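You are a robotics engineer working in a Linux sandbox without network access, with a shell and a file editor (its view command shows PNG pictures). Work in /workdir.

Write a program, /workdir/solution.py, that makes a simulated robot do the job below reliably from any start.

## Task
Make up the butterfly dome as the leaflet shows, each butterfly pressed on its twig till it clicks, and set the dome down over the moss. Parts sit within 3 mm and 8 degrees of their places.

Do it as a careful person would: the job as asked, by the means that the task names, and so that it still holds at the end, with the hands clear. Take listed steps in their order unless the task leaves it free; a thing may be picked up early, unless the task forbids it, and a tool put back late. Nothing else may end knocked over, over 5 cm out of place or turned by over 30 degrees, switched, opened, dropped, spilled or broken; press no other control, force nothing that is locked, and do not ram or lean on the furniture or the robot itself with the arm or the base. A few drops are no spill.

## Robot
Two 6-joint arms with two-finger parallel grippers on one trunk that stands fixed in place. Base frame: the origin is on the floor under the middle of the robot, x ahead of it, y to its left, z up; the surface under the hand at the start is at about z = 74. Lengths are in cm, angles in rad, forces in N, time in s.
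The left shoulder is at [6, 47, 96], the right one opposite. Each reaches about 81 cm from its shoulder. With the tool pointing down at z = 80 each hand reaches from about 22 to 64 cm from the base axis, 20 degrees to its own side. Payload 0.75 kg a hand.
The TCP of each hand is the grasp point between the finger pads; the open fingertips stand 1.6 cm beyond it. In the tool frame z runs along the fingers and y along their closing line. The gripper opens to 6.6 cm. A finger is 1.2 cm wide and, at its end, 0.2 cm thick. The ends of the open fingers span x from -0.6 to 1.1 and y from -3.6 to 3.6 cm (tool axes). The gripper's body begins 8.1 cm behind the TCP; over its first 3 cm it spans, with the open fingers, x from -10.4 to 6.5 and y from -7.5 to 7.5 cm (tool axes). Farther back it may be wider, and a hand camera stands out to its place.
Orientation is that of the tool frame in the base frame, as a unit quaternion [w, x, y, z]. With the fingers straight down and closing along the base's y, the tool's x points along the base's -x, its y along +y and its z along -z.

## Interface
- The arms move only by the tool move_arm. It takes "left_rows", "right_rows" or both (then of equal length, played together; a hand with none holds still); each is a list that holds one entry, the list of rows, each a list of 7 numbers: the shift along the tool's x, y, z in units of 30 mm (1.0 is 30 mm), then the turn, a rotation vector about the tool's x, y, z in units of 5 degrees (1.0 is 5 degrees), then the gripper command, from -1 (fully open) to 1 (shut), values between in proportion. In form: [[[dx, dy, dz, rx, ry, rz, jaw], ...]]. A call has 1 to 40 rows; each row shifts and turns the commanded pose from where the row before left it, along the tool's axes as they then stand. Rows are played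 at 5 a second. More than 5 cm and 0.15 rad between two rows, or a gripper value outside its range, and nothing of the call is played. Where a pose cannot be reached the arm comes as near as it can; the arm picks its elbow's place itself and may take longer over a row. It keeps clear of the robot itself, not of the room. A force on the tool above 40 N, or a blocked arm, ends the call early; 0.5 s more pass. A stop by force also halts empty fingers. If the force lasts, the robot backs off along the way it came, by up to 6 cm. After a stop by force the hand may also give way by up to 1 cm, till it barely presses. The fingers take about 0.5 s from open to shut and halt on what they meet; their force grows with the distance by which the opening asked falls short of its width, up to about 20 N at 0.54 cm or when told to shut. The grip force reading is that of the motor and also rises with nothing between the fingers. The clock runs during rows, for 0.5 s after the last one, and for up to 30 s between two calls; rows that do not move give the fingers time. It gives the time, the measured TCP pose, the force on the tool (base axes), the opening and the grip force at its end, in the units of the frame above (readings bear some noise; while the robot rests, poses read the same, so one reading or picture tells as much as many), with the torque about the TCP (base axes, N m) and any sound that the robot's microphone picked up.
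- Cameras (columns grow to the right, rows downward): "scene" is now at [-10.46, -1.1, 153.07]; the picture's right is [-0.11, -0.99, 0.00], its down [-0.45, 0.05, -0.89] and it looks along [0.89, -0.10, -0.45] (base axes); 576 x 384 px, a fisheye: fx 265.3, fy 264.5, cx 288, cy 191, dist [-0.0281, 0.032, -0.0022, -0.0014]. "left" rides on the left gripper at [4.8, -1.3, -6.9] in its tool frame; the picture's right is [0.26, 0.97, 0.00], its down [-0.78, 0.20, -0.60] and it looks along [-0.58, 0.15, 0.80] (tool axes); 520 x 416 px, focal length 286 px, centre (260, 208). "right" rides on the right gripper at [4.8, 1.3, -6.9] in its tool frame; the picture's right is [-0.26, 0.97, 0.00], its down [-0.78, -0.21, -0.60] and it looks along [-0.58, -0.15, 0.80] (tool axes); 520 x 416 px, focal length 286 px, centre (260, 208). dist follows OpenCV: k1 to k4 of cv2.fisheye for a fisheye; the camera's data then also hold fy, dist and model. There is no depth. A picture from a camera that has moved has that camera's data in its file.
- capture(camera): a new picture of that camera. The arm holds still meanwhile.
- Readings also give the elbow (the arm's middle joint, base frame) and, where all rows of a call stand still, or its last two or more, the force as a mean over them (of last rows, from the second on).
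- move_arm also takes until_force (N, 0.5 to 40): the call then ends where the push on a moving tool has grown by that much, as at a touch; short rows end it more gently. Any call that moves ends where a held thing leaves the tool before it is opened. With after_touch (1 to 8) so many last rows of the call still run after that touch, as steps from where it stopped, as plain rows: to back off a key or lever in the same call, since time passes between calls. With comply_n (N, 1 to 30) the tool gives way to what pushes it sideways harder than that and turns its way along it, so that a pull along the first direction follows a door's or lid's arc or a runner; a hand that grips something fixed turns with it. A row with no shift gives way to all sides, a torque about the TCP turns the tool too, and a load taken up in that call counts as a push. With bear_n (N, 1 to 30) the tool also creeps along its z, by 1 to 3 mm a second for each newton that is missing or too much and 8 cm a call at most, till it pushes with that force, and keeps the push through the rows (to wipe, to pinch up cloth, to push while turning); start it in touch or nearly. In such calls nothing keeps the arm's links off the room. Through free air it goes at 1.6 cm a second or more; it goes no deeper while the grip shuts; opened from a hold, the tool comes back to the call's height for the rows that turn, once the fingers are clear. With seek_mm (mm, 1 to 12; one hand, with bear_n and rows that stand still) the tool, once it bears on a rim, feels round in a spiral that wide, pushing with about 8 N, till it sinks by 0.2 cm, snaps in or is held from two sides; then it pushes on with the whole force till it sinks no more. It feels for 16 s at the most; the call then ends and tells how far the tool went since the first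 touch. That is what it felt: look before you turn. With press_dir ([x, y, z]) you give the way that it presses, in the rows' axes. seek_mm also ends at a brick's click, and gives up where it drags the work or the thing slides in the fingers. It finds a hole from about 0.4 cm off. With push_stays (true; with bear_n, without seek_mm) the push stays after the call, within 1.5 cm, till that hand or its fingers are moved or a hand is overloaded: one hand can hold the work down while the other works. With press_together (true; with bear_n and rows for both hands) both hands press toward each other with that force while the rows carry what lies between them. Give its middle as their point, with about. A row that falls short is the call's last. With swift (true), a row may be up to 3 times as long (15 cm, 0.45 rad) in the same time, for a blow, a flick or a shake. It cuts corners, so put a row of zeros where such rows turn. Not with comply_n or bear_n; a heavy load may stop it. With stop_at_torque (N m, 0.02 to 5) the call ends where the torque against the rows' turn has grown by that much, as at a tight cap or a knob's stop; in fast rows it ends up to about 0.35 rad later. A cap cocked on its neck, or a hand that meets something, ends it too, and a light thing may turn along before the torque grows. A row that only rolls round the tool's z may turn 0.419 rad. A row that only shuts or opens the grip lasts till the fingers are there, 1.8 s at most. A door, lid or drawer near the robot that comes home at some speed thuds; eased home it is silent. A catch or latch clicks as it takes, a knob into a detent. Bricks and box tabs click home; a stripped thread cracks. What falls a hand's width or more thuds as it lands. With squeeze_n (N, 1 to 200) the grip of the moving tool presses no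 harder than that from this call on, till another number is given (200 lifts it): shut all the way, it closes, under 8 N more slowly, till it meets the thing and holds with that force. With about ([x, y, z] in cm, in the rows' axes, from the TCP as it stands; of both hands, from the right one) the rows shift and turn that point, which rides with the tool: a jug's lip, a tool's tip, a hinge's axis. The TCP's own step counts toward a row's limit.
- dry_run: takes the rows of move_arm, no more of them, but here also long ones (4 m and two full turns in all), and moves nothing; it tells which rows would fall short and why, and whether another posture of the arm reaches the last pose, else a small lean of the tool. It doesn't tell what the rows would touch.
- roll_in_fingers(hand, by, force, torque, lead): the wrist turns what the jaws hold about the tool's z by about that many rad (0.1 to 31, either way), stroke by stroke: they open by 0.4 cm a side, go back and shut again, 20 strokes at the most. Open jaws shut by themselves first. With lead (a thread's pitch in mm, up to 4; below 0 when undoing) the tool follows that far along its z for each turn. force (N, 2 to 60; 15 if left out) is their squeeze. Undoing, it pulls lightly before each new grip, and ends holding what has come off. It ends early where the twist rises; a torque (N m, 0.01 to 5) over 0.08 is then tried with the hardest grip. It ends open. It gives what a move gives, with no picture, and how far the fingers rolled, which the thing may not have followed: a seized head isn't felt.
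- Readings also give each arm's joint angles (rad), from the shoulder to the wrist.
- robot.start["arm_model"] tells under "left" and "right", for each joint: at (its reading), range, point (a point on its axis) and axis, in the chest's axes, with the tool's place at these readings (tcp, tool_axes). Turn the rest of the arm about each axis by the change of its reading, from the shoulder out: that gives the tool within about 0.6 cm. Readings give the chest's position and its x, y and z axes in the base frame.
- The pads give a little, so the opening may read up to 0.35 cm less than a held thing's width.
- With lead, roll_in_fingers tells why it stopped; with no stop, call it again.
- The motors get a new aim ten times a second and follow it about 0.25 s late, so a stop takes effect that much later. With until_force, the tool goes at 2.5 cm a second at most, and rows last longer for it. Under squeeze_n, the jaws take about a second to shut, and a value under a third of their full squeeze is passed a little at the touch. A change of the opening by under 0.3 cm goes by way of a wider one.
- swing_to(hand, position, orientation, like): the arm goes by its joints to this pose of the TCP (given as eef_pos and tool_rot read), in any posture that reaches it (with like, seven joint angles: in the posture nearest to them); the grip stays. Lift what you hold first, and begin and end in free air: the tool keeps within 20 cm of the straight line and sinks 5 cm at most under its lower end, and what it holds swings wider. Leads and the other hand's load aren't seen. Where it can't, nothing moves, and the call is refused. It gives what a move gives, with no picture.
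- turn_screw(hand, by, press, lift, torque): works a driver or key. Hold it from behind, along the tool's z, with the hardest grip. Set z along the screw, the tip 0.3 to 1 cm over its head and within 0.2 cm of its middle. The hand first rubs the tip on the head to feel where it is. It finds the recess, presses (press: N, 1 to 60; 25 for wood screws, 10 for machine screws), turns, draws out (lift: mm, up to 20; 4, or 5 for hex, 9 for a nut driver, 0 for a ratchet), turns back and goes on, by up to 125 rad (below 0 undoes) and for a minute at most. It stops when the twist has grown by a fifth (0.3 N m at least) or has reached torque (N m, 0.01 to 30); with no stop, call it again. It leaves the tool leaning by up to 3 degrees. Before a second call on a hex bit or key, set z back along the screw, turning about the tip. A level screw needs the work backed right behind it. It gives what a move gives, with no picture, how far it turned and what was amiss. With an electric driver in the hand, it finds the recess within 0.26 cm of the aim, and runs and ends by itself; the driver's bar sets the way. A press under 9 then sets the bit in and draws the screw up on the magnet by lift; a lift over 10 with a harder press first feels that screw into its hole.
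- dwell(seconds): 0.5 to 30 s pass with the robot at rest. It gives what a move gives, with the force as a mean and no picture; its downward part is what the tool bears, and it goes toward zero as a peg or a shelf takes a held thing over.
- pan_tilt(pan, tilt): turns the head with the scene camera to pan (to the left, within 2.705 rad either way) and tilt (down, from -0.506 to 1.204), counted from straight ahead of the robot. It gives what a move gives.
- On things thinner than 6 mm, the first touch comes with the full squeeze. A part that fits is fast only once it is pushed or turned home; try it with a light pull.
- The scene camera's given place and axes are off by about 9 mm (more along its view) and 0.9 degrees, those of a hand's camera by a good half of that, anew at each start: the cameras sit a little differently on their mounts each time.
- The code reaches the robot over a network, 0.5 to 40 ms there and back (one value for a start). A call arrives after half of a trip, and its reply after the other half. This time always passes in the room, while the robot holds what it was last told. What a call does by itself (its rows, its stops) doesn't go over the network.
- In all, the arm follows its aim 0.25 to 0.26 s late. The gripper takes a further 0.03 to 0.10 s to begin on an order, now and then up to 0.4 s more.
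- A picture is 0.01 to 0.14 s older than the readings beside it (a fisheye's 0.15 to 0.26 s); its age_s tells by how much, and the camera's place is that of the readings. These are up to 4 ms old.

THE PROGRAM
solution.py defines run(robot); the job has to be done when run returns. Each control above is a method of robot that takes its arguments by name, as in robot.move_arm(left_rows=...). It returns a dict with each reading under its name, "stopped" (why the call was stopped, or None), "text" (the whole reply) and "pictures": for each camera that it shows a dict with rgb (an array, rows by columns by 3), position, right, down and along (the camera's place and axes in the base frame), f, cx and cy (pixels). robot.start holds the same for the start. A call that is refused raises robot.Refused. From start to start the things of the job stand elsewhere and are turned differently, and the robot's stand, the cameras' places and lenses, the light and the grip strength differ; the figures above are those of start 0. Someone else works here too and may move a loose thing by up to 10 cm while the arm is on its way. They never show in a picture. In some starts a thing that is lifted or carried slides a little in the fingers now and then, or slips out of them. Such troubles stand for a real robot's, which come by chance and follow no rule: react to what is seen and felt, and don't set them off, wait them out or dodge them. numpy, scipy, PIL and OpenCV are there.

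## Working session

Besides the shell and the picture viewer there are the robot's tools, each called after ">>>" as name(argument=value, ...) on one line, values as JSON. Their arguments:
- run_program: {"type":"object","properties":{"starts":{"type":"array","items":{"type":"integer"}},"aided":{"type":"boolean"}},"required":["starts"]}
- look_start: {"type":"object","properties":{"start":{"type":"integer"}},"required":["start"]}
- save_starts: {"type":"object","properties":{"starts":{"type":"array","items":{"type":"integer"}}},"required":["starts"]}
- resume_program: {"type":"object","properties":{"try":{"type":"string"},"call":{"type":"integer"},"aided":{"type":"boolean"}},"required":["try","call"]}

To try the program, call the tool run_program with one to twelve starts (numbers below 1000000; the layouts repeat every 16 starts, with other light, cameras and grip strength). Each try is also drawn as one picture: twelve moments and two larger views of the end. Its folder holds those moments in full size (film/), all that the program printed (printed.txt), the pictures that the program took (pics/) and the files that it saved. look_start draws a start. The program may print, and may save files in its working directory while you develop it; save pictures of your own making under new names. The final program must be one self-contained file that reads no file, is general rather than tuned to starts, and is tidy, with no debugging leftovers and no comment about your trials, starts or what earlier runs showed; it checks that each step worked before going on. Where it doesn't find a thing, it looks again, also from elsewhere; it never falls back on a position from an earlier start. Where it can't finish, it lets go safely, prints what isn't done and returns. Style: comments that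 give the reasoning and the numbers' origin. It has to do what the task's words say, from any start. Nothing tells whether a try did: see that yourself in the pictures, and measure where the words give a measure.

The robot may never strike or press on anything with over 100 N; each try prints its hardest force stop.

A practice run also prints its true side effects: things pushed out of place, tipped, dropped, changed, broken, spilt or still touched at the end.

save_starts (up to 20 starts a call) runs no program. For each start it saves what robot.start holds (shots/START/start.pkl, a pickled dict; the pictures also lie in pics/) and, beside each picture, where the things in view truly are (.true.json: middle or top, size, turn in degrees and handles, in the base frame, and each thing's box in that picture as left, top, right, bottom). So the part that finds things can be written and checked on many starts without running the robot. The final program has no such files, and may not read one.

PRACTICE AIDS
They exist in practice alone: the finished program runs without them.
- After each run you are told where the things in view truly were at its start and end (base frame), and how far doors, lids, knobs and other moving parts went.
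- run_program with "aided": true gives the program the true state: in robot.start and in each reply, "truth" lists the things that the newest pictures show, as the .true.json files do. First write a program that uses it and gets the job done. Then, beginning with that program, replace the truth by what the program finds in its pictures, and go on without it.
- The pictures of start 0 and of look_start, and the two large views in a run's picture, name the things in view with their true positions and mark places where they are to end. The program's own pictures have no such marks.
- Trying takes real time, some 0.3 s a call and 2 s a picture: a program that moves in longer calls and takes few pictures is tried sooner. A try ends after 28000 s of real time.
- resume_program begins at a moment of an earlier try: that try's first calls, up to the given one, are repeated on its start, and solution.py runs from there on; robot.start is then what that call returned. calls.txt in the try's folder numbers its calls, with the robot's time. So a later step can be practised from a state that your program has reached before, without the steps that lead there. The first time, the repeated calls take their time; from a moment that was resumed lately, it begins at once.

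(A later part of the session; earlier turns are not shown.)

```bash
cd /workdir && cat src/e_space.py src/f_look.py
```

```text
# ---------------------------------------------------------------- getting about

class Space:
    """What is known to be where, and how the arms get about in it."""

    def __init__(self, robot):
        self.robot = robot
        self.arms = [Arm(self.call, robot.start, side) for side in ("left", "right")]
        self.base = None
        self.things = []
        self.clicks = 0  # heard since the part in hand was taken

    def call(self, control, **arguments):
        """Use a control. An arm at rest creeps, so both are read from every reply."""
        try:
            reply = getattr(self.robot, control)(**arguments)
        except self.robot.Refused as refusal:
            for arm in self.arms:
                arm.lose_track()
            raise Failed(f"the robot refused {control}: {refusal}") from None
        self.clicks += any(line.startswith("heard") and "snap" in line for line in reply["text"].splitlines())
        if control != "capture":
            for arm in self.arms:
                arm.read(reply)
        return reply

    def other(self, arm):
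        return self.arms[arm is self.arms[0]]

    def nearest_arms(self, place):
        return sorted(self.arms, key=lambda arm: length(place - arm.shoulder))

    def standing(self, without=()):
        return [thing for thing in self.things if thing not in [*without, *(arm.load for arm in self.arms)]]

    def obstacles(self, without=(), caution=True):
        """(pose, blocks) of all that is in the way; with caution, also of where something may be."""
        found = [(thing.pose, thing.kind.blocks) for thing in self.standing(without)]
        if self.base:
            found.append((self.base.pose, BASE.blocks + HOLDERS + [CLEATS]))
        if caution:
            # The robot's own platform, which it won't let a hand near, and the shelves over the table.
            found.append((np.eye(4), [block(1, 0, 86, (16, 90)), block(1, 130, 200, (30, 90), (95, 0))]))
            if not any(thing.kind is DOME for thing in self.things):  # it is 17.6 over the table, somewhere
                found.append((np.eye(4), [block(300, 0, TABLE_Z + 17.6)]))
            if self.base:
                found.append((self.base.pose, SURROUNDINGS))
        return found

    def gaps(self, middles, radii, obstacles, arm=None):
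        """For each set of balls, how far it is from the obstacles and from an arm, up to 4."""
        gaps = np.full(len(middles), 4.0)
        if not len(middles):
            return gaps
        low, high = middles.min(0), middles.max(0)
        for pose, shapes in obstacles:
            back = inverse(pose)
            for shape in shapes:  # only the balls that come near it at all are worked out
                near = block_gap(shape, apply(back, (low + high) / 2)) < length(high - low) / 2 + radii + 4
                if near.any():
                    gap = block_gap(shape, apply(back, middles[:, near])) - radii[near]
                    gaps = np.minimum(gaps, gap.min(axis=1))
        for middle, radius in zip(*arm.balls(arm.joints)) if arm else ():
            gaps = np.minimum(gaps, np.min(length(middles - middle) - radii, axis=1) - radius)
        return gaps

    def point_gaps(self, points, obstacles):
        return self.gaps(points[:, None], np.zeros(1), obstacles)

    def clearance(self, arm, joints, opening=None, without=(), alone=False):
        """For each set of joint angles, how far the arm is from all else; alone, not counting the other arm."""
        middles, radii = arm.balls(joints, opening)
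        gaps = self.gaps(middles, radii, self.obstacles(without))
        if self.base:  # the thin fingertips may come right down to the ground
            gaps = np.minimum(gaps, self.gaps(middles, radii - (radii < 0.4), [(self.base.pose, GROUND)]))
        # The robot keeps its arms some centimetres apart by itself, and would stop short.
        return gaps if alone else np.minimum(gaps, self.gaps(middles, radii + 3, [], self.other(arm)))

    def route(self, arm, goal):
        """A way by the joints to the goal, and its want of room.

        As far as needed, the shoulder lifts the hand at both ends, and the elbow folds to draw it in as well.
        """
        best = None
        heights = arm.pose_at(np.array([arm.wish, goal]))[:, 2, 3]
        for rise, *folds in [(0, 0, 0), *itertools.product((0.06, 0.12, 0.2, 0.3, 0.45, 0.65), *[(0, 0.45, 0.8)] * 2)]:
            rises = np.maximum(rise - (heights - heights.min()) / 120, 0)
            first, last = [arm.wish, goal] + rises[:, None] * [(0, -1, fold, 0, 0, 0) for fold in folds]
            stops, way = [arm.wish, first, last, goal], [arm.wish]
            if first[4] * last[4] < 0:  # a straight wrist can't follow other joints' moves, so they wait till it's past
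                straight = first + (last - first) * first[4] / (first[4] - last[4])
                stops[2:2] = [straight + np.sign(end[4]) * np.diag(LOWEST)[4] for end in (first, last)]
            for start, end in zip(stops, stops[1:]):
                # At most 0.04 rad a row at the long links (3 cm), and 0.11 rad for all joints together.
                change = np.abs(end - start)
                rows = int(np.ceil(max(length(change[:3] * [1, 1, 0.6]) / 0.04, change.sum() / 0.11)))
                way += list(np.linspace(start, end, rows + 1)[1:])
            way = np.array(way)
            gaps, places = self.clearance(arm, way), arm.pose_at(way)[:, :3, 3]
            # A moving hand strays by up to 2.5; near the way's ends it can't have more room than they have.
            needed = np.minimum.reduce([np.full(len(way), 2.5)] + [
                gaps[end] - 0.2 + 0.25 * length(places - places[end]) for end in (0, -1)])
            want = np.max(needed - gaps) + 10 * np.any(way[:, 2] > max(HIGHEST[2], *way[[0, -1], 2]))
            if best is None or want < best[1]:
                best = way, want
            if want <= 0:
                break
        return best

    def travel(self, arm, goal):
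        way, want = self.route(arm, goal)
        if want > 0 and goal is not arm.parked and not self.other(arm).load and self.park(self.other(arm)):
            way, want = self.route(arm, goal)
        if want > 1.5:
            raise Failed(f"the {arm.side} arm has no free way")
        arm.trim = np.zeros(6)
        arm.follow(way, rest=1)
        if length(arm.pose[:3, 3] - arm.pose_at(goal)[:3, 3]) > 2.5 or np.abs(arm.joints - goal).max() > 0.5:
            arm.lose_track()
            raise Failed(f"the {arm.side} arm didn't get where it was sent")
        arm.trim = np.clip(0.5 * (goal - arm.joints), -0.03, 0.03) * arm.on_track
        if not arm.on_track and self.clearance(arm, arm.joints[None])[0] > 3:
            arm.regain_track()

    def park(self, arm):
        """Get an arm out of the way. Tells whether it had to move."""
        away = length(arm.wish - arm.parked) > 0.2 or not arm.on_track
        if away:
            self.travel(arm, arm.parked)
        return away


# ---------------------------------------------------------------- looking

SIGHT = unit(np.array([0, -0.25, 1]))  # in a hand's picture, the middle of what its fingers leave free
WIDE = (24, 18, 12, 8, 5, 3, 2, 2)  # search widths for a fit from a poor guess
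HOLDER_SOLIDS = [block_solid(shape) for shape in HOLDERS]
# Where the left hand looks to calibrate itself; the right one mirrors it. Each stop is a point in the base's
# frame, the distance, and slope and heading in degrees. The far stops also show the whole board; the near
# ones are like the postures of the work, and safe only once it is known where the parts stand.
FAR_STOPS = [(0, 0, 30, 60, 0), (0, 0, 27, 50, 50), (0, 0, 27, 55, -50), (-16, 3, 32, 75, -20),
             (-14, 19, 34, 75, 20), (-2, 28, 34, 65, 60), (8, 22, 34, 65, -10), (10, 6, 32, 60, 10)]
NEAR_STOPS = [(0, 0, 17, 35, 0), (0, 0, 18, 50, 25)]


def spread(turn, shift, spin=None):
    return np.array([turn, turn, turn if spin is None else spin, shift, shift, shift])


def pose_gap(poses, pose):
    return np.concatenate([rotvec(poses[..., :3, :3] @ pose[:3, :3].T), poses[..., :3, 3] - pose[:3, 3]], axis=-1)


def weights_of(fit, floor):
    """A matrix that scales a pose's gap to a fit by the fit's certainty, which is never better than the floor."""
    doubt = inverse(fit.information[:6, :6] + 1e-6 * np.eye(6)) + np.diag(floor ** 2)
    return np.linalg.cholesky(inverse(doubt)).T


class Eyes(Space):
    """Finds the base, calibrates the arms on it, and finds and measures the parts."""

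    def snap(self, arm):
        picture = self.call("capture", camera=arm.side)["pictures"][arm.side]
        arm.reading = camera_pose(picture) @ inverse(arm.given_mount)
        view = View(picture, np.eye(4))
        view.arm, view.motors, view.opening = arm, arm.motors, arm.opening
        self.orient(view)
        other = self.other(arm)
        view.blockers.append((other.pose, finger_solids(other.opening, 0.08)))
        return view

    def orient(self, view):
        """Give a hand's view its pose by the present calibration, and balance its colours on the board."""
        arm = view.arm
        tool = arm.pose_at(view.motors + arm.errors[:6])
        view.pose, view.blockers = tool @ arm.mount, [(tool, finger_solids(view.opening, 0.08))]
        spots = apply(self.base.pose, [(x, y, BOARD) for x in range(-14, 13, 2) for y in range(-30, 31, 2)
                                       if np.hypot(x, y) > 11])
        colours = sample(view.rgb, view.project(spots[view.sees(spots)]))
        colours = colours[(colours[:, 2] > 0.85 * colours[:, 0]) & (colours[:, 1] > 70)]  # not wood, not a hand
        if len(colours) > 15:  # the brighter part of it is out of the shadows
            arm.board_rgb = np.median(colours[colours[:, 1] >= np.quantile(colours[:, 1], 0.3)], axis=0)
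        view.balance(arm.board_rgb)

    def look(self, arm, target, distance, slope, heading=None, across=None, without=()):
        """Take a picture of a point from as near as can be to this distance and slope (down from level).

        The line of sight is to be turned by `heading` from the arm's own, or to cross the heading `across` squarely.
        """
        natural = np.arctan2(*(target - arm.shoulder)[1::-1])
        headings, tilts, stretches = (grid.ravel() for grid in np.meshgrid(
            natural + np.radians(np.arange(-90, 91, 10)), np.radians(np.arange(-30, 71, 7)), [1, 1.2, 1.45, 1.8, 2.3]))
        turns = tool_turn(headings, tilts)
        reach = apply(arm.mount, distance * stretches[:, None] * SIGHT)
        joints = arm.solve(make_pose(target - np.einsum("nij,nj->ni", turns, reach), turns))
        stretches, joints = stretches[slack(joints) > 0], joints[slack(joints) > 0]
        eyes = (arm.pose_at(joints) @ arm.mount)[:, :3, 3]
        rays = unit(target - eyes)
        headings = np.arctan2(rays[:, 1], rays[:, 0])
        cost = np.log(stretches) + 1.5 * np.abs(np.arcsin(-rays[:, 2]) - slope) + 0.03 * length(joints - arm.wish)
        if heading is not None:
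            cost += np.abs(wrap(headings - natural - heading))
        if across is not None:
            cost += 2 * np.cos(headings - across) ** 2
        sight = target - rays[:, None] * np.arange(1.5, distance - 4, 0.8)[:, None]
        seen = self.gaps(sight, np.zeros(sight.shape[1]), self.obstacles(without, caution=False), self.other(arm))
        cost += 1.5 * np.clip(0.6 - seen, 0, 1)
        cost[self.clearance(arm, joints, OPEN) < 1.5] = np.inf
        arm.jaw = OPEN
        for best in np.argsort(cost)[:8]:
            if np.isfinite(cost[best]) and self.route(arm, joints[best])[1] <= 0:
                self.travel(arm, joints[best])
                return self.snap(arm)
        raise Unreachable(f"the {arm.side} hand has nowhere to look from")

    def blockers(self, place, without=()):
        """(pose, solids) of what may hide a place."""
        found = [(thing.pose, thing.kind.solids + [GLASS] * (thing.kind is DOME)) for thing in self.things
                 if thing not in without and length(thing.mark - place) < 20]
        return found + [(self.base.pose, [BASE.solids[0], *HOLDER_SOLIDS])] * (self.base not in without)

    def fit(self, views, kind, guess, doubt, without=(), **options):
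        blockers = self.blockers(guess[:3, 3], [self.base] if kind is BASE else without)
        blockers += [(guess, [GLASS])] * (kind is DOME)
        # The crystal's outline leads a fit to its spin only from near by, so other spins are tried as well.
        fits = [Fit(views, kind.solids, spun(guess, spin * DEG), doubt, blockers, **options)
                for spin in ((0, -20, 20) if kind is CRYSTAL else (0,))]
        return max(fits, key=lambda fit: fit.share + 0.04 * (fit is fits[0]))

    def find_base(self):
        """Roughly, with the head camera: the patch of moss green that is as large as the moss."""
        for pan, tilt in ((0, 0.9), (0.4, 0.8), (-0.4, 0.8), (0, 0.6)):
            self.call("pan_tilt", pan=pan, tilt=tilt)
            picture = self.call("capture", camera="scene")["pictures"]["scene"]
            view = View(picture, camera_pose(picture))
            grey = np.median(view.rgb[view.rgb.sum(axis=2) > 200], axis=0)  # walls and board are nearly grey
            view.balance(grey * BOARD_RGB / BOARD_RGB[1])
            fits = []
            for middle, area in view.blobs("moss"):
                place = view.at_height(middle, TABLE_Z - TABLE)
                expected = cv2.contourArea(cv2.convexHull(view.project(BASE.patch + place).astype(np.float32)))
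                if 0.5 < area / expected < 1.5 and length(place[:2]) < 80:
                    fits.append(Fit([view], BASE.solids[:1], make_pose(place), np.array([0.01] * 3 + [2, 2, 0.1])))
            best = max(fits, key=lambda fit: fit.share, default=None)
            if best and best.share > 0.5:
                self.base = Thing(BASE, make_pose(best.pose[:3, 3]))
                return
        raise Failed("the mossy base is nowhere to be seen")

    def sight_base(self, view):
        """Note in a view where the base and the hand's own fingertips are, in the camera's frame."""
        places = [view.at_height(middle, self.base.pose[2, 3]) for middle, area in view.blobs("moss") if area > 1500]
        turns = [about(2, yaw) @ self.base.pose[:3, :3] for yaw in (0, -0.3, 0.3)]
        guesses = [self.base.pose] + [make_pose(place, turn) for place in places for turn in turns
                                      if length(place - self.base.mark) < 10]
        view.sightings = {}
        fit = max((Fit([view], BASE.solids, guess, spread(0.05, 2, 0.2), reaches=(25, 20, 16, 12, 12, 8, 5, 3, 2, 2))
                   for guess in guesses), key=lambda fit: fit.share)
        if fit.share > 0.65 and fit.counts[0] > 200:
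            view.sightings["base"] = inverse(view.pose) @ fit.pose, weights_of(fit, spread(0.002, 0.05))
        tool, view.blockers = view.blockers[0][0], []
        fit = Fit([view], finger_solids(view.opening)[:2], tool, spread(0.01, 0.5), frame=tool,
                  blockers=[(tool, finger_solids(view.opening, 0.5)[2:])], reaches=(45, 35, 25, 20, 16, 12, 8, 5, 3, 2, 2))
        if fit.share > 0.8:
            view.sightings["fingers"] = inverse(view.pose) @ fit.pose, weights_of(fit, spread(0.02, 0.1))

    def calibrate(self, views):
        """Find the arms' errors and the base's pose that explain all sightings, and pose the views anew."""
        # How far off they may be: joints, camera turn, camera place, shoulder (from the task's figures).
        doubts = np.r_[[0.01] * 3, [0.04] * 3, [0.007] * 3, [0.5] * 3, [0.3] * 3]
        start = np.r_[self.arms[0].errors, self.arms[1].errors,
                      self.base.pose[:2, 3], TABLE_Z - TABLE, yaw_of(self.base.pose)]

        def misfits(values):
            self.arms[0].errors, self.arms[1].errors = values[:15], values[15:30]
            base = make_pose(values[30:33], about(2, values[33]))
            rows = [values[:30] / np.tile(doubts, 2), (values[30:] - start[30:]) / [2, 2, 0.05, 0.3]]
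            for view in views:
                camera = view.arm.pose_at(view.motors + view.arm.errors[:6]) @ view.arm.mount
                for what, (seen, weights) in view.sightings.items():
                    rows.append(weights @ (pose_gap(camera @ seen, base) if what == "base"
                                           else pose_gap(view.arm.mount @ seen, np.eye(4))))
            return np.concatenate(rows)

        best = least_squares(misfits, start, loss="soft_l1", f_scale=3, x_scale="jac").x
        self.arms[0].errors, self.arms[1].errors = best[:15], best[15:30]
        self.move_base(make_pose(best[30:33], about(2, best[33])), np.inf)
        for arm, before in zip(self.arms, (start[:6], start[15:21])):
            arm.wish = arm.wish + arm.errors[:6] - before
        for view in views:
            self.orient(view)

    def survey(self, arms, stops, views=()):
        """Calibrate the arms on the base from these stops and the earlier views. Gives all the views."""
        views = list(views)
        for arm in arms:
            self.park(self.other(arm))
            for x, y, distance, slope, heading in stops:
                target = apply(self.base.pose, [x, arm.sign * y, 0])
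                with contextlib.suppress(Unreachable):
                    views.append(self.look(arm, target, distance, slope * DEG, arm.sign * heading * DEG))
                    self.sight_base(views[-1])
                    self.calibrate(views)
            if sum("base" in view.sightings for view in views if view.arm is arm) < 2:
                raise Failed(f"the {arm.side} hand can't make out the base")
        return views

    def move_base(self, pose, reach):
        """Give the base a new pose, and with it all that stands within reach of its middle."""
        change = pose @ inverse(self.base.pose)
        for thing in self.standing() + [self.base]:
            if length(thing.pose[:2, 3] - pose[:2, 3]) < reach:
                thing.pose = change @ thing.pose

    def register(self, views, thing):
        """Measure the base or a seated twig anew, for both have some play, and set the views right by it."""
        doubt = np.array([1e-4, 1e-4, 0.02, 0.15, 0.15, 1e-3]) if thing is self.base else spread(0.02, 0.05)
        fit = self.fit(views, thing.kind, thing.pose, doubt, [thing])
        seen = fit.shares > 0.5
        if seen.any() and thing is self.base:
            self.move_base(fit.pose, 7)
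        elif seen.any():
            thing.pose = fit.pose
        for view, drift, left in itertools.compress(zip(views, fit.drifts, fit.drift_doubts), seen):
            view.pose, view.doubt = shifted(view.pose, -drift), left + 0.03 ** 2 * np.eye(3)
```

```bash
cd /workdir && cat src/g_find.py src/h0_plan.py
```

```text
# ---------------------------------------------------------------- finding the parts

KIT = [DOME, CRYSTAL, TOADSTOOL, TOADSTOOL, LONG_TWIG, LONG_TWIG, SHORT_TWIG, SHORT_TWIG, YELLOW, PINK, BLUE, ORANGE]


def cover(views, kind, poses):
    """For each pose, how well the inside of a part's outline has the part's colours."""
    total = 0
    for solid in kind.solids:
        points = apply(poses, solid.middle + 0.75 * (solid.corners[::1 + len(solid.corners) // 20] - solid.middle))
        for view in views:
            own, main = (sample(view.mask(colour), view.project(points)) for colour in (solid.colour, kind.colour))
            total += np.maximum(own, 0.7 * main).mean(axis=1)  # a piece may be hidden behind the main one
    return total / len(kind.solids)


def guesses(views, kind, place):
    """For each way a part can rest at about this place, the three most promising headings."""
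    # Half hidden, a long part looks shifted along its axis.
    marks = kind.mark + np.outer([0, -0.15, 0.15, -0.3, 0.3], UP) * np.ptp(kind.patch[:, 2])
    for rest in kind.rests:
        turns = about(2, np.arange(0, 360 if lean_of(rest) > 0.1 else max(kind.symmetry, 1), 15) * DEG) @ rest
        poses = np.array([make_pose(place - turns @ mark, turns) for mark in marks])
        covers = cover(views, kind, poses.reshape(-1, 4, 4)).reshape(len(marks), -1)
        best = covers.max(axis=0)
        peaks = np.flatnonzero((best >= np.roll(best, 1)) & (best >= np.roll(best, -1)))
        for peak in peaks[np.argsort(-best[peaks])[:3]]:
            yield from poses[sorted({0, np.argmax(covers[:, peak])}), peak]


class Finder(Eyes):
    """Keeps track of the kit's parts, wherever they stand or lie."""

    def missing(self):
        return collections.Counter(KIT) - collections.Counter(thing.kind for thing in self.things)

    def hotspots(self, views, kind):
        """Places that have a kind's colour in most of the views that show them, and their votes.

        They are sought along the line of sight of each patch, where it would be about as large as the part.
        """
        lowest = min((rest @ kind.mark)[2] - (kind.corners @ rest[2]).min() for rest in kind.rests)
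        heights = self.base.pose[2, 3] + TABLE + lowest + np.arange(-0.5, 13, 0.25)[:, None]
        size = ConvexHull(kind.patch).area / 4  # the mean area of a convex body's shadow
        places = [np.zeros((0, 3))]
        for view in views:
            for middle, area in view.blobs(kind.colour):
                line = view.at_height(middle, heights)
                share = area * (length(line - view.pose[:3, 3]) / view.focal[0]) ** 2 / size
                places.append(line[(share > 0.15) & (share < 5)])
        places = np.concatenate(places)
        # Not on the leaflet's pictures or in the baskets, and not in a thing that is known.
        known = [(thing.pose, thing.kind.blocks) for thing in self.standing() + [self.base]]
        places = places[(length(places - self.base.mark) < 55)
                        & (self.point_gaps(places * [1, 1, 0] + TABLE_Z * UP, [(self.base.pose, SURROUNDINGS)]) > -2)
                        & (self.point_gaps(places, known) > 0.25)]
        votes = np.zeros(len(places))
        for view in views:
            votes += view.sees(places) * (1.6 * sample(view.patches(kind.colour), view.project(places)) - 0.6)
        return places[votes > 1.3], votes[votes > 1.3]

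    def could_rest(self, kind, pose):
        """Whether a part in this pose neither floats nor is sunk deeper than its peg, to within a fit's error."""
        ground, corners = [(self.base.pose, GROUND + BASE.blocks)], apply(pose, kind.corners)
        return (self.point_gaps(corners[kind.corners[:, 2] >= PEG], ground).min() > -0.5
                and self.point_gaps(corners, ground + self.obstacles(caution=False)).min() < 0.8)

    def recognise(self, views, kinds, place):
        """The part, of one of these kinds, whose outline fits best at this place, if any fits."""
        views = sorted((view for view in views if view.sees(place[None], self.blockers(place))[0]),
                       key=lambda view: length(view.pose[:3, 3] - place))[:6]
        best, most = None, 0
        for kind in kinds if len(views) > 1 else ():
            for guess in guesses(views, kind, place):
                upright = lean_of(guess) < 0.1
                fit = self.fit(views, kind, guess, spread(0.01 if upright else 0.2, 0.8, 0.3), frame=make_pose(place))
                # On a true part, two thirds of the outline or more find their edge; on a rack or a shadow, half.
                if (fit.evidence > most and fit.share > 0.6 and np.sum((fit.shares > 0.5) & (fit.hits > 15)) > 1
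                        and (upright or lean_of(fit.pose) > 0.3) and self.could_rest(kind, fit.pose)):
                    best, most = Thing(kind, fit.pose), fit.evidence
        if best and best.kind.colour == "bark" and lean_of(best.pose) > 0.3:
            best.pose = self.right_way_round(views, best)
        return best

    def right_way_round(self, views, twig):
        """A lying twig's ends differ by less than the views do among themselves, so each view weighs them alone."""
        def evidence(pose):
            return sum(self.fit([view], twig.kind, pose, spread(0.03, 0.2), reaches=(5, 3, 2, 2)).evidence
                       for view in views)

        return max((twig.pose @ turn @ make_pose(slide * UP) for turn in (np.eye(4), end_for_end(twig.kind))
                    for slide in np.linspace(-1.2, 1.2, 7)), key=evidence)

    def search(self, views):
        """Find in these views whatever is missing."""
        for colour in dict.fromkeys(kind.colour for kind in self.missing()):
            kinds = [kind for kind in dict.fromkeys(KIT) if kind.colour == colour]
            places, votes = self.hotspots(views, kinds[-1])
            for _ in range(14):
                if not len(places) or not any(self.missing()[kind] for kind in kinds):
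                    break
                near = length(places - places[np.argmax(votes)]) < 2
                thing = self.recognise(views, kinds, np.median(places[near & (votes > 0.75 * votes.max())], axis=0))
                if thing:
                    near |= self.point_gaps(places, [(thing.pose, thing.kind.blocks)]) < 0.8
                    if self.missing()[thing.kind] and all(length(thing.mark - known.mark) > 1 for known in self.things):
                        self.things.append(thing)
                places, votes = places[~near], votes[~near]

    def hunt(self, hints):
        """Look for what is missing: from all sides where it was last, and then all over the table."""
        stops = [(arm, hint, heading) for hint in hints for arm in self.nearest_arms(hint) for heading in (0, 45, -45)]
        for arm in self.arms:
            stops += [(arm, apply(self.base.pose, [x, arm.sign * y, BOARD]), 30 * (-1) ** (x + y // 16))
                      for x, y in itertools.product((-23, -12, -1, 12), (2, 18, 34))]
        views = []
        for count, (arm, target, heading) in enumerate(stops, 1):
            if not self.missing():
                return
            self.park(self.other(arm))
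            with contextlib.suppress(Unreachable):
                views.append(self.look(arm, target, 32, 65 * DEG, heading * DEG))
            if count % 3 == 0:
                self.search(views)


# ---------------------------------------------------------------- choosing grips

SPARE = 1.0  # how much wider than a part the fingers open
BACK = 5.5  # from this far back along the fingers, the hand's camera has the part in full view
HOVER = 2.2  # how high over all that is near its seat a part arrives
# Bare spots of the board, in the base's frame, where a part may be set down to be gripped anew.
SPOTS = [(-13, 0), (-13, 7), (-13, -7), (12, 0), (12, 7), (-6, 20.5), (0, 30), (-13, 29), (7, -21)]
# No grip can turn a part all the way over. Set down halfway, it drops onto its side, and can be taken from there.
HALFWAY = [about(1, 90 * DEG), about(1, -90 * DEG)]


def backed(poses, distance):
    return poses @ make_pose(np.multiply.outer(distance, -UP))


def raised(poses, height):
    return shifted(poses, height * UP)


def gripping(kind, pose, holds):
    """Where the tool grips a part: so far back along the fingers that their tips stay 0.2 over what it lies on."""
    tools = pose @ holds
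    tips = apply(tools, [(x, y, FINGER[0, 0]) for x in FINGER[0, 1:3] for y in (-1.5, 1.5)])
    want = apply(pose, kind.corners)[:, 2].min() + 0.2 - tips[..., 2].min(axis=-1)
    return backed(tools, np.clip(want / np.maximum(-tools[..., 2, 2], 0.3), 0, 0.7))


class Grips:
    """All ways to hold a kind of part; `holds` are the poses of the tool in the part's frame."""

    def __init__(self, kind):
        table = np.array([(*point, width, heading, liking, tilt) for *point, width, headings, liking in kind.grips
                          for heading in headings
                          for tilt in [*range(-60, 44, 5), *range(44, 66, 2), *range(66, 290, 8)]])
        self.points, (self.widths, headings, liking, tilts) = table[:, :3], table[:, 3:].T
        turns = tool_turn(headings * DEG, tilts * DEG)
        self.holds = make_pose(self.points - turns @ PAD, turns)
        self.central = length(self.points[:, :2]) < 0.3  # only these will do to press a part home
        # Tilted by 30 degrees, the hand's camera sees the part's foot and its seat best.
        self.liking = liking / (1 + np.abs(tilts - 30) / 200)
        alike = np.c_[self.points, tilts, headings % (kind.symmetry or 1)]
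        self.groups = np.unique(alike, axis=0, return_inverse=True)[1].ravel()

    def best_alike(self, merits):
        """For each grip, the best merit among those that differ from it only by the part's symmetry."""
        best = np.zeros(self.groups.max() + 1)
        np.maximum.at(best, self.groups, merits)
        return best[self.groups]


class Seat:
    """Where a part belongs: at a pose on the base or on a twig.

    The part has to come straight down from `clear` above it, and fits closely for the last `depth` of that.
    Then the hand is commanded on by up to `push`; each cm of that is some 5 N.
    """

    def __init__(self, name, kind, pose, step=0, holder=None, depth=0, clear=1, push=0.4):
        self.name, self.kind, self.pose, self.step, self.holder = name, kind, pose, step, holder
        self.depth, self.clear, self.push = depth, max(depth, clear), push
        self.thing, self.clicked, self.pressings = None, False, 0


Move = collections.namedtuple("Move", "merit arm thing hold width seat")


class Planner(Finder):
    """Chooses the arm and the grip for taking a part to a seat."""

    def __init__(self, robot):
        super().__init__(robot)
        self.spoiled = []  # poses of the tool at which a grip came to nothing

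    def goal(self, seat):
        holder = (seat.holder.thing if seat.holder else self.base).pose
        return make_pose(holder[:3, 3], swing(UP, holder[:3, 2]) @ self.base.pose[:3, :3]) @ seat.pose

    def merit(self, arm, tools, width, lift, thing):
        """How good these poses of the tool are to take hold at or to let go at; at 0 they won't do."""
        stages = np.stack([tools, backed(tools, 2), backed(tools, BACK), raised(tools, lift / 2), raised(tools, lift)])
        joints = arm.solve(stages, arm.solve(tools)[:, 4] < 0)
        room = np.minimum(slack(joints).min(axis=0), 1.2 - np.ptp(joints[..., 3], axis=0))
        room += 0.06 * (arm.load is thing)  # a part is never held just as planned; that is what the reserve is for
        gap = np.where(room > 0, 4.0, -4)
        for stage in joints:
            live = gap > -0.5
            gap[live] = np.minimum(gap[live], self.clearance(arm, stage[live], width + SPARE, [thing], alone=True))
        roomy = np.tanh(np.maximum(gap, 0) / 0.7) + 0.04 * np.clip(gap + 0.5, 0, 0.5)  # brushing past is a last resort
        for pose in self.spoiled if len(tools) else ():
            roomy *= np.where(length(pose_gap(tools, pose) * spread(2.5, 0.5)) < 1, 0.5, 1)
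        # A joint near its end steers less well, and at its very end can't make up for a part that has swung.
        handy = np.interp(room, (0, 0.06, 0.2), (0.2, 0.8, 1))
        return roomy * handy * (1 - 0.07 * np.abs(joints[0, :, 3]))

    def merits(self, arm, thing, grips, pose, lift, wanted=True):
        """The merit of each wanted grip on a part in this pose.

        The fingers must point down and close about level, and not on what lies beneath the rest of the part.
        """
        tools = gripping(thing.kind, pose, grips.holds)
        wanted = (wanted & (np.abs(tools[:, 2, 1]) < 0.4) & (tools[:, 2, 2] < -0.15)
                  & ((grips.points - thing.kind.mark) @ pose[2, :3] > -0.5))
        merits = np.zeros(len(tools))
        for width in set(grips.widths[wanted]):
            these = wanted & (grips.widths == width)
            merits[these] = self.merit(arm, tools[these], width, lift, thing)
        return merits * (1 - 2 * np.abs(tools[:, 2, 1]))

    def stopovers(self, thing, rests=None):
        """Seats on free spots, for a part resting in one of the given ways or else in a steady one."""
        kind, seats = thing.kind, []
        balls, obstacles = load_balls(kind, np.eye(4)), self.obstacles([thing])
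        for spot, rest, yaw in itertools.product(SPOTS, rests or kind.steady, range(0, 360, 20)):
            if lean_of(rest) > 0.1 or yaw < max(kind.symmetry, 1):
                turn = about(2, yaw * DEG) @ rest
                corners = kind.corners @ turn.T
                foot = np.r_[(corners.min(0) + corners.max(0))[:2] / 2, corners[:, 2].min()]
                pose = make_pose([*spot, BOARD] - foot, turn)
                if np.all(self.point_gaps(apply(self.base.pose @ pose, balls[:, :3]), obstacles) > balls[:, 3] + 0.5):
                    seats.append(Seat("stopover", kind, pose))
        return seats

    def plan(self, thing, seat):
        """The best move of a part: to its seat or, where no one grip suits both places, to a stopover."""
        grips = Grips(thing.kind)
        here = np.array([self.merits(arm, thing, grips, thing.pose, 3) for arm in self.arms]) * grips.liking
        there = np.array([grips.best_alike(self.merits(arm, thing, grips, self.goal(seat), seat.clear + HOVER))
                          for arm in self.arms]) * grips.central

        def best_move(merits, target):
            side, index = np.unravel_index(np.argmax(merits), merits.shape)
            return Move(merits.max(), self.arms[side], thing, grips.holds[index], grips.widths[index], target)

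        best = best_move(here * there, seat)
        detour = 0.3  # gripping twice is worth so much less than gripping once
        if best.merit >= 0.8 * detour * here.max() * there.max():
            return best
        wanted = [grips.best_alike(merits) > 0.3 * here.max() for merits in here] | (there > 0.3 * there.max())
        upside_down = lean_of(thing.pose) > 2
        for stopover in self.stopovers(thing, thing.kind.steady + HALFWAY * int(upside_down)):
            stop = np.array([self.merits(arm, thing, grips, self.goal(stopover), 3, some)
                             for arm, some in zip(self.arms, wanted)])
            onward = detour * max(np.max(stop * grips.liking * there), 0.05 * upside_down)
            move = best_move(here * [grips.best_alike(merits) for merits in stop] * onward, stopover)
            best = max(best, move, key=lambda move: move.merit)
        return best
```

```bash
cd /workdir && cat src/h1_work.py src/i_job.py
```

```text
# ---------------------------------------------------------------- picking and placing

# Where to aim, try after try: outward from the shoulder and across that. Pressed, a foot slides outward, so
# the aim is short; a mouth catches it from 0.13 off, so later tries are spread that far against a steady error.
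AIMS = [(-0.05, 0), (-0.05, 0), (-0.12, 0.12), (-0.12, -0.12), (-0.25, 0), (0.05, 0.1), (0.05, -0.1)]


class Hands(Planner):
    """Picks up parts and seats them."""

    def grasp(self, arm, thing, hold, width):
        self.park(self.other(arm))
        arm.jaw, arm.width = width + SPARE, width
        self.travel(arm, arm.solve(backed(gripping(thing.kind, thing.pose, hold), BACK)))
        fit = self.fit([self.snap(arm)], thing.kind, thing.pose, np.array([0.02, 0.02, 0.1, 0.3, 0.3, 0.08]), [thing],
                       frame=make_pose(thing.mark), reaches=WIDE)
        if fit.share < 0.4:
            raise Failed(f"the {thing.kind.name} isn't where it was")
        thing.pose = fit.pose
        for distance in (3.5, 2.0, 0.8, 0):
            arm.glide(backed(gripping(thing.kind, thing.pose, hold), distance), 0.5)
        arm.set_jaw(0, squeeze_n=6)  # softly first, so that the first finger to touch doesn't flick it away
        arm.set_jaw(0, squeeze_n=200)
        if abs(arm.opening + 0.15 - width) > 0.6:
            raise Failed(f"the fingers closed to {arm.opening:.1f} on the {thing.kind.name}")
        arm.load, arm.grip = thing, inverse(arm.pose) @ thing.pose

    @staticmethod
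    def lift(arm):
        """Raise the hand straight up by 3, or as far as it reaches."""
        start = arm.pose
        with contextlib.suppress(Unreachable):
            for height in (0.6, 1.5, 3):
                arm.glide(raised(start, height), 0.3)

    def release(self, arm):
        """Open the fingers a little, and draw them back clear of the part."""
        arm.relax()
        if arm.load:
            arm.load.pose, arm.load = arm.pose @ arm.grip, None
        if arm.jaw == 0:
            arm.set_jaw(min(max(arm.width, arm.opening) + SPARE, OPEN))
        start = arm.pose
        try:
            for distance in (0.8, 2.2, BACK):
                arm.glide(raised(backed(start, distance), 0.15 * distance), 0.5)
        except Unreachable:
            self.lift(arm)

    def measure_grip(self, arm, views):
        """See how the part sits in the fingers. They fix it across the pads, but it may slide or swing in them."""
        thing, pads = arm.load, arm.pose @ make_pose(PAD)
        doubt = np.array([0.04, 0.1, 0.04, 0.25, 0.1, 0.25])
        fit = self.fit(views, thing.kind, arm.pose @ arm.grip, doubt, [thing], frame=pads)
        if fit.shares.mean() < 0.65:
            slides = [make_pose([0.8 * x, 0, 0.8 * z], about(1, 0.25 * turn))
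                      for x, z, turn in np.vstack([np.eye(3), -np.eye(3), np.zeros(3)])]
            best = max((self.fit(views, thing.kind, pads @ slide @ make_pose(-PAD) @ arm.grip, 2 * doubt, [thing],
                                 frame=pads, reaches=WIDE) for slide in slides), key=lambda fit: fit.shares.mean())
            fit = best if best.shares.mean() > fit.shares.mean() + 0.1 / len(views) else fit
        if fit.shares.max() < 0.3 or not arm.holds:
            raise Failed(f"the {thing.kind.name} can't be made out in the fingers")
        grip = inverse(arm.pose) @ fit.pose
        if not thing.kind.symmetry:  # a round part's outline doesn't tell how it is turned about its axis
            grip = aligned(arm.grip, grip)
        elif thing.kind is CRYSTAL and arm.opening < 1.52:  # so narrow only with two flats turned to the pads
            grip = spun(grip, wrap(np.arctan2(grip[1, 1], grip[1, 0]) - 30 * DEG, 60 * DEG))
        arm.grip, thing.pose = grip, arm.pose @ grip

    def watch(self, arm, seat):
        """Look at the held part and its seat with both hands."""
        views = [self.snap(arm), self.snap(self.other(arm))]
        arm.load.pose = arm.pose @ arm.grip
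        self.measure_seat(views, seat)
        self.measure_grip(arm, views)

    def measure_seat(self, views, seat):
        self.register(views, self.base)
        if seat.holder:
            self.register(views, seat.holder.thing)

    def refit(self, views, thing, doubt, share=0.4):
        fit = self.fit(views, thing.kind, thing.pose, doubt, [thing])
        if fit.share > share:
            thing.pose = fit.pose
        return fit.share > share

    def seated_tools(self, arm, seat, step):
        """The poses of the tool that have the held part in its seat; a round part goes in any way round."""
        return spun(self.goal(seat), np.arange(0, 360, seat.kind.symmetry or step) * DEG) @ inverse(arm.grip)

    def seated_tool(self, arm, seat):
        tools = self.seated_tools(arm, seat, 0.2)
        return tools[np.argmin(length(pose_gap(tools, arm.pose)[:, :3]))]

    def approach(self, arm, seat):
        """The merit of the best way to put the part in a seat as it is held, and the tool's pose above that."""
        tools = self.seated_tools(arm, seat, 5)
        merits = self.merit(arm, tools, arm.width, seat.clear + HOVER, arm.load)
        return merits.max(), raised(tools[np.argmax(merits)], seat.clear + HOVER)

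    def bring(self, arm, seat):
        merit, tool = self.approach(arm, seat)
        if merit <= 0:
            raise Failed(f"the {seat.kind.name} can't be put there as it is held")
        self.park(self.other(arm))
        self.travel(arm, arm.solve(tool))

    def set_down(self, arm, seat):
        tool = self.seated_tool(arm, seat)
        for level in (2.2, 1.4, 0.8, 0.5):
            arm.glide(raised(tool, level), 0.3)
        arm.take_up()
        self.press(arm, tool, seat)

    def post_watcher(self, arm, seat):
        """Set the other hand to look at the seat from the side, across the carrying hand's line of sight."""
        mouth = self.goal(seat)[:3, 3] + seat.depth * UP
        heading = np.arctan2(*(mouth - (arm.pose @ arm.mount)[:3, 3])[1::-1])
        if seat.kind is DOME:
            self.look(self.other(arm), mouth + 5 * UP, 26, 35 * DEG, across=heading, without=self.things)
        else:
            self.look(self.other(arm), mouth + 0.5 * UP, 17, (20 if seat.holder else 35) * DEG, across=heading)

    def aim_at(self, arm, seat, aside):
        """Lower the part till it is just over its seat's mouth, by eye. Gives the tool's pose to press on to."""
        tool = self.seated_tool(arm, seat)
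        for level in np.arange(seat.depth + 0.8, self.offset(arm, tool)[2] + 0.2, 0.6)[::-1]:
            for _ in range(4):  # the dome passes the wings with only 0.5 to spare
                arm.glide(raised(tool, level), 0.2)
                if length(self.offset(arm, tool)[:2]) < 0.3:
                    break
        self.watch(arm, seat)
        tool = self.seated_tool(arm, seat)
        tool = shifted(tool, about(2, arm.joints[0]) @ [*aside, 0])
        # The joints move in steps of about 0.1 at the hand, so a glide ends within 0.08 only by luck.
        for level in np.linspace(0.6, 0.3, 6):
            arm.glide(raised(tool, seat.depth + level))
            arm.take_up()
            if length(self.offset(arm, tool)[:2]) < 0.08 or self.has_clicked(seat):
                break
        return tool

    def insert(self, arm, seat):
        """Press the part home: a butterfly till it clicks, any other till it is seen down. On the rim, aim anew."""
        self.post_watcher(arm, seat)
        for aside in AIMS:
            self.watch(arm, seat)
            if lean_of(arm.load.pose) > 0.35:
                raise Failed(f"the {seat.kind.name} has swung in the fingers")
            if self.in_mouth(arm.load, seat):
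                tool = self.seated_tool(arm, seat)
                arm.glide(raised(tool, self.offset(arm, tool)[2]))
            else:
                tool = self.aim_at(arm, seat, aside)
            self.press(arm, tool, seat)
            if self.has_clicked(seat):
                return
            if not seat.holder and self.offset(arm, tool)[2] < seat.depth / 2:
                self.watch(arm, seat)
                if self.in_mouth(arm.load, seat) and self.misfit(arm.load, seat)[2, 3] < 0.3:
                    return
            arm.relax()
            arm.glide(raised(arm.pose, seat.depth + HOVER - self.offset(arm, tool)[2]), 0.3)
        raise Failed(f"the {arm.load.kind.name} won't go home")

    def has_clicked(self, seat):
        """A butterfly may click on at any touch; from then on, lifting it would draw its twig out."""
        seat.clicked |= seat.holder is not None and self.clicks > 0
        return seat.clicked

    @staticmethod
    def offset(arm, tool):
        """By the readings, where the held part's foot is from where it would be with the tool in this pose."""
        return apply(arm.pose, arm.grip[:3, 3]) - apply(tool, arm.grip[:3, 3])

    def press(self, arm, tool, seat):
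        """Go down in small steps till the part clicks or stays behind the command."""
        level, clicks = self.offset(arm, tool)[2], self.clicks
        # Near its shoulder an arm is so stiff that the force tells sooner; friction alone reads up to 7 N here.
        while self.clicks == clicks and arm.upward_force < (16 if seat.depth else 9):
            offset = self.offset(arm, tool)
            if offset[2] > seat.depth + 0.1:  # in the air, where only friction holds it back
                enough = 1.5
            elif offset[2] > 0.6 * seat.depth > 0:  # on the rim: only as hard as slides it down a chamfer
                enough = 1.0
            else:  # in its seat; at the bottom only a butterfly needs more than a touch
                enough = seat.push if offset[2] > 0.1 or seat.holder else min(seat.push, 0.7)
            if offset[2] - level > enough or offset[2] < -PEG:
                return
            arm.nudge(np.r_[-0.35 * offset[:2], -0.25])
            level -= 0.25

    def check(self, thing, seat):
        """With the fingers off it, measure a part in its seat. Tells whether it is to be seen there."""
        views = [self.snap(arm) for arm in self.arms]
        if not seat.depth:  # it may have rolled or settled
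            return self.refit(views, thing, np.array([0.05, 0.05, 0.2, 0.5, 0.5, 0.1]), 0.65)
        thing.pose = aligned(thing.pose, self.goal(seat))
        self.measure_seat(views, seat)
        return self.refit(views, thing, spread(0.05, 0.2))

    def misfit(self, thing, seat):
        return inverse(self.goal(seat)) @ thing.pose

    def in_mouth(self, thing, seat):
        gap = self.misfit(thing, seat)
        return length(gap[:2, 3]) < 0.7 and gap[2, 3] < 0.6 * seat.depth and lean_of(gap) < 0.35

    def sits(self, thing, seat):
        """Whether a part is within the task's 0.3 cm and 8 degrees of its seat."""
        gap = self.misfit(thing, seat)
        spin = wrap(yaw_of(gap), thing.kind.symmetry * DEG) if thing.kind.symmetry else 0
        return length(gap[:3, 3]) < 0.3 and np.hypot(lean_of(gap), spin) < 8 * DEG


# ---------------------------------------------------------------- the job

def leaflet():
    """The seats in the leaflet's order; within a step the far ones first, so that no hand reaches over a part."""
    pegs = {hole: Seat(f"{kind.name} in the {hole} hole", kind, make_pose([*HOLES[hole], -PEG]), step,
                       depth=PEG + 0.1, push=1.2)  # the brass ring round a hole stands 0.1 proud
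            for step, kind, hole in ((2, CRYSTAL, "rear"), (2, TOADSTOOL, "middle"), (2, TOADSTOOL, "front"),
                                     (3, LONG_TWIG, "rear right"), (3, SHORT_TWIG, "front right"),
                                     (3, LONG_TWIG, "rear left"), (3, SHORT_TWIG, "front left"))}
    pins = [Seat(f"{kind.name} on the {hole} twig", kind, make_pose((pegs[hole].kind.height - SOCKET) * UP), step,
                 pegs[hole], depth=SOCKET, push=3)
            for step, kind, hole in ((4, YELLOW, "front left"), (4, PINK, "front right"),
                                     (5, BLUE, "rear left"), (5, ORANGE, "rear right"))]
    # The dome's rim has to clear the highest butterflies, 10 over the plinth.
    dome = Seat("dome over the moss", DOME, make_pose(PLINTH * UP), 6, depth=-PLINTH, clear=10.2, push=0.6)
    return [*pegs.values(), *pins, dome]


class Job(Hands):
    """Works through the leaflet, and takes up again what goes wrong."""

    def __init__(self, robot):
        super().__init__(robot)
        self.seats = leaflet()
        self.surveyed = False
        self.hints = []  # where missing things were last

    def open_seats(self):
        return [seat for seat in self.seats if not seat.thing]

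    def loose(self, kind):
        seated = [seat.thing for seat in self.seats]
        return [thing for thing in self.things if thing.kind is kind and thing not in seated]

    def forget(self, thing):
        self.things.remove(thing)
        self.hints.append(np.r_[thing.mark[:2], self.base.pose[2, 3] + BOARD + thing.kind.mark[2]])

    def take_stock(self, seats):
        """Make sure of the dome, the one tall thing in the arms' way, and find what is missing for these seats."""
        if not self.surveyed:
            for arm in self.arms:
                self.park(arm)
            self.find_base()
            views = self.survey(self.arms, FAR_STOPS)
            self.search(views)
            self.hunt([])
            self.survey(self.arms[::-1], NEAR_STOPS, views)
            self.surveyed = True
        for dome in self.loose(DOME):
            with contextlib.suppress(Unreachable):
                view = self.look(self.nearest_arms(dome.mark)[0], dome.mark, 33, 55 * DEG, 0, without=[dome])
                if not self.refit([view], dome, np.array([1e-3] * 3 + [0.2, 0.2, 0.02])):
                    self.forget(dome)
        if self.hints or not all(self.loose(seat.kind) for seat in seats):
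            self.hunt(self.hints)
            self.hints = []

    def choose(self, seats):
        """The move for the first of these seats that has a good one, or else the best there is."""
        moves = []
        for seat in seats:
            moves += [self.plan(thing, seat) for thing in self.loose(seat.kind)]
            if any(move.merit > 0.05 for move in moves):
                break
        # A part that has fallen on the base goes first: it may lie in its twin's way.
        best = max(moves, key=lambda move: move.merit * (1 + 9 * (length(move.thing.mark - self.base.mark) < 8)),
                   default=None)
        if not best or best.merit <= 0:
            for thing in {move.thing for move in moves}:  # a second look may show it otherwise
                self.forget(thing)
            raise Failed(f"the {seats[0].kind.name} can't be {'gripped' if best else 'found'}")
        return best

    def deliver(self, arm, seat):
        """Take the held part to its seat; after a mishap that leaves it in the fingers, once more."""
        for last in (False, True):
            try:
                arm.load.pose = arm.pose @ arm.grip
                if not self.in_mouth(arm.load, seat):
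                    self.lift(arm)
                    self.measure_grip(arm, [self.snap(arm)])
                    self.bring(arm, seat)
                return self.insert(arm, seat) if seat.depth else self.set_down(arm, seat)
            except Failed:
                if self.has_clicked(seat):
                    return
                if last or not arm.holds:
                    raise

    def let_go(self, arm):
        """Empty a hand after a failure; what it still holds is first set down on a free spot."""
        with contextlib.suppress(Failed):
            self.park(self.other(arm))
        for rests in (None, None, [(arm.pose @ arm.grip)[:3, :3]]) if arm.holds else ():
            with contextlib.suppress(Failed):
                self.lift(arm)
                seat = max(self.stopovers(arm.load, rests), key=lambda seat: self.approach(arm, seat)[0], default=None)
                if seat and arm.holds:
                    self.bring(arm, seat)
                    self.set_down(arm, seat)
                    break
        for _ in range(3):
            with contextlib.suppress(Failed):
                return self.release(arm)

    def carry_out(self, move):
        arm, thing, seat = move.arm, move.thing, move.seat
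        taken_at, self.clicks = thing.pose @ move.hold, 0
        try:
            self.grasp(arm, thing, move.hold, move.width)
            self.deliver(arm, seat)
            seat.pressings += 1
            self.release(arm)
        except Failed:
            self.spoiled.append(taken_at)
            self.let_go(arm)
            self.forget(thing)
            raise
        if not self.check(thing, seat):
            self.forget(thing)

    def claim(self, seats):
        """Count a seat done whose part is seen in it. Pressed home twice, a part is as well in as it will go."""
        for seat in seats:
            for thing in self.loose(seat.kind):
                placed = self.sits(thing, seat) or (seat.pressings > 1 and self.in_mouth(thing, seat))
                if placed and (seat.clicked or not seat.holder):
                    seat.thing = thing
                    return True
        return False

    def inspect(self):
        """Look the seated parts over from two sides. One that has plainly left its seat is to be put back."""
        with contextlib.suppress(Unreachable):
            views = [self.look(arm, self.base.mark + 4 * UP, 24, 40 * DEG, 0, without=self.things) for arm in self.arms]
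            self.register(views, self.base)
            for seat in (seat for seat in self.seats if seat.thing):
                fit = self.fit(views, seat.kind, seat.thing.pose, spread(0.03, 0.15), [seat.thing])
                if fit.counts.sum() > 55 and fit.shares.max() < 0.25:  # a half hidden one gets the benefit of the doubt
                    self.forget(seat.thing)
                    seat.thing, seat.pressings = None, 0

    def clear_hands(self):
        for arm in self.arms * 2:  # one arm may have to wait till the other is out of its way
            with contextlib.suppress(Failed):
                self.park(arm)

    def advance(self):
        if self.surveyed and self.open_seats()[0].kind is DOME:
            self.inspect()
        seats = [seat for seat in self.open_seats() if seat.step == self.open_seats()[0].step]
        self.take_stock(seats)
        if not self.claim(seats):
            self.carry_out(self.choose(seats))
            self.claim(seats)


def run(robot):
    job = Job(robot)
    fruitless = 0  # rounds since a seat was last done; a stopover or a dropped part costs one or two
    while job.open_seats() and fruitless < 10:
        before = len(job.open_seats())
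        try:
            job.advance()
        except Failed as trouble:
            print(f"Trouble: {trouble}.")
            job.clear_hands()
        fruitless = 0 if len(job.open_seats()) < before else fruitless + 1
    job.clear_hands()
    for seat in job.seats:
        if not seat.thing:
            print(f"Not done: {seat.name}.")
        elif not job.sits(seat.thing, seat):
            print(f"Pressed home, but not seen to sit exactly: {seat.name}.")
```

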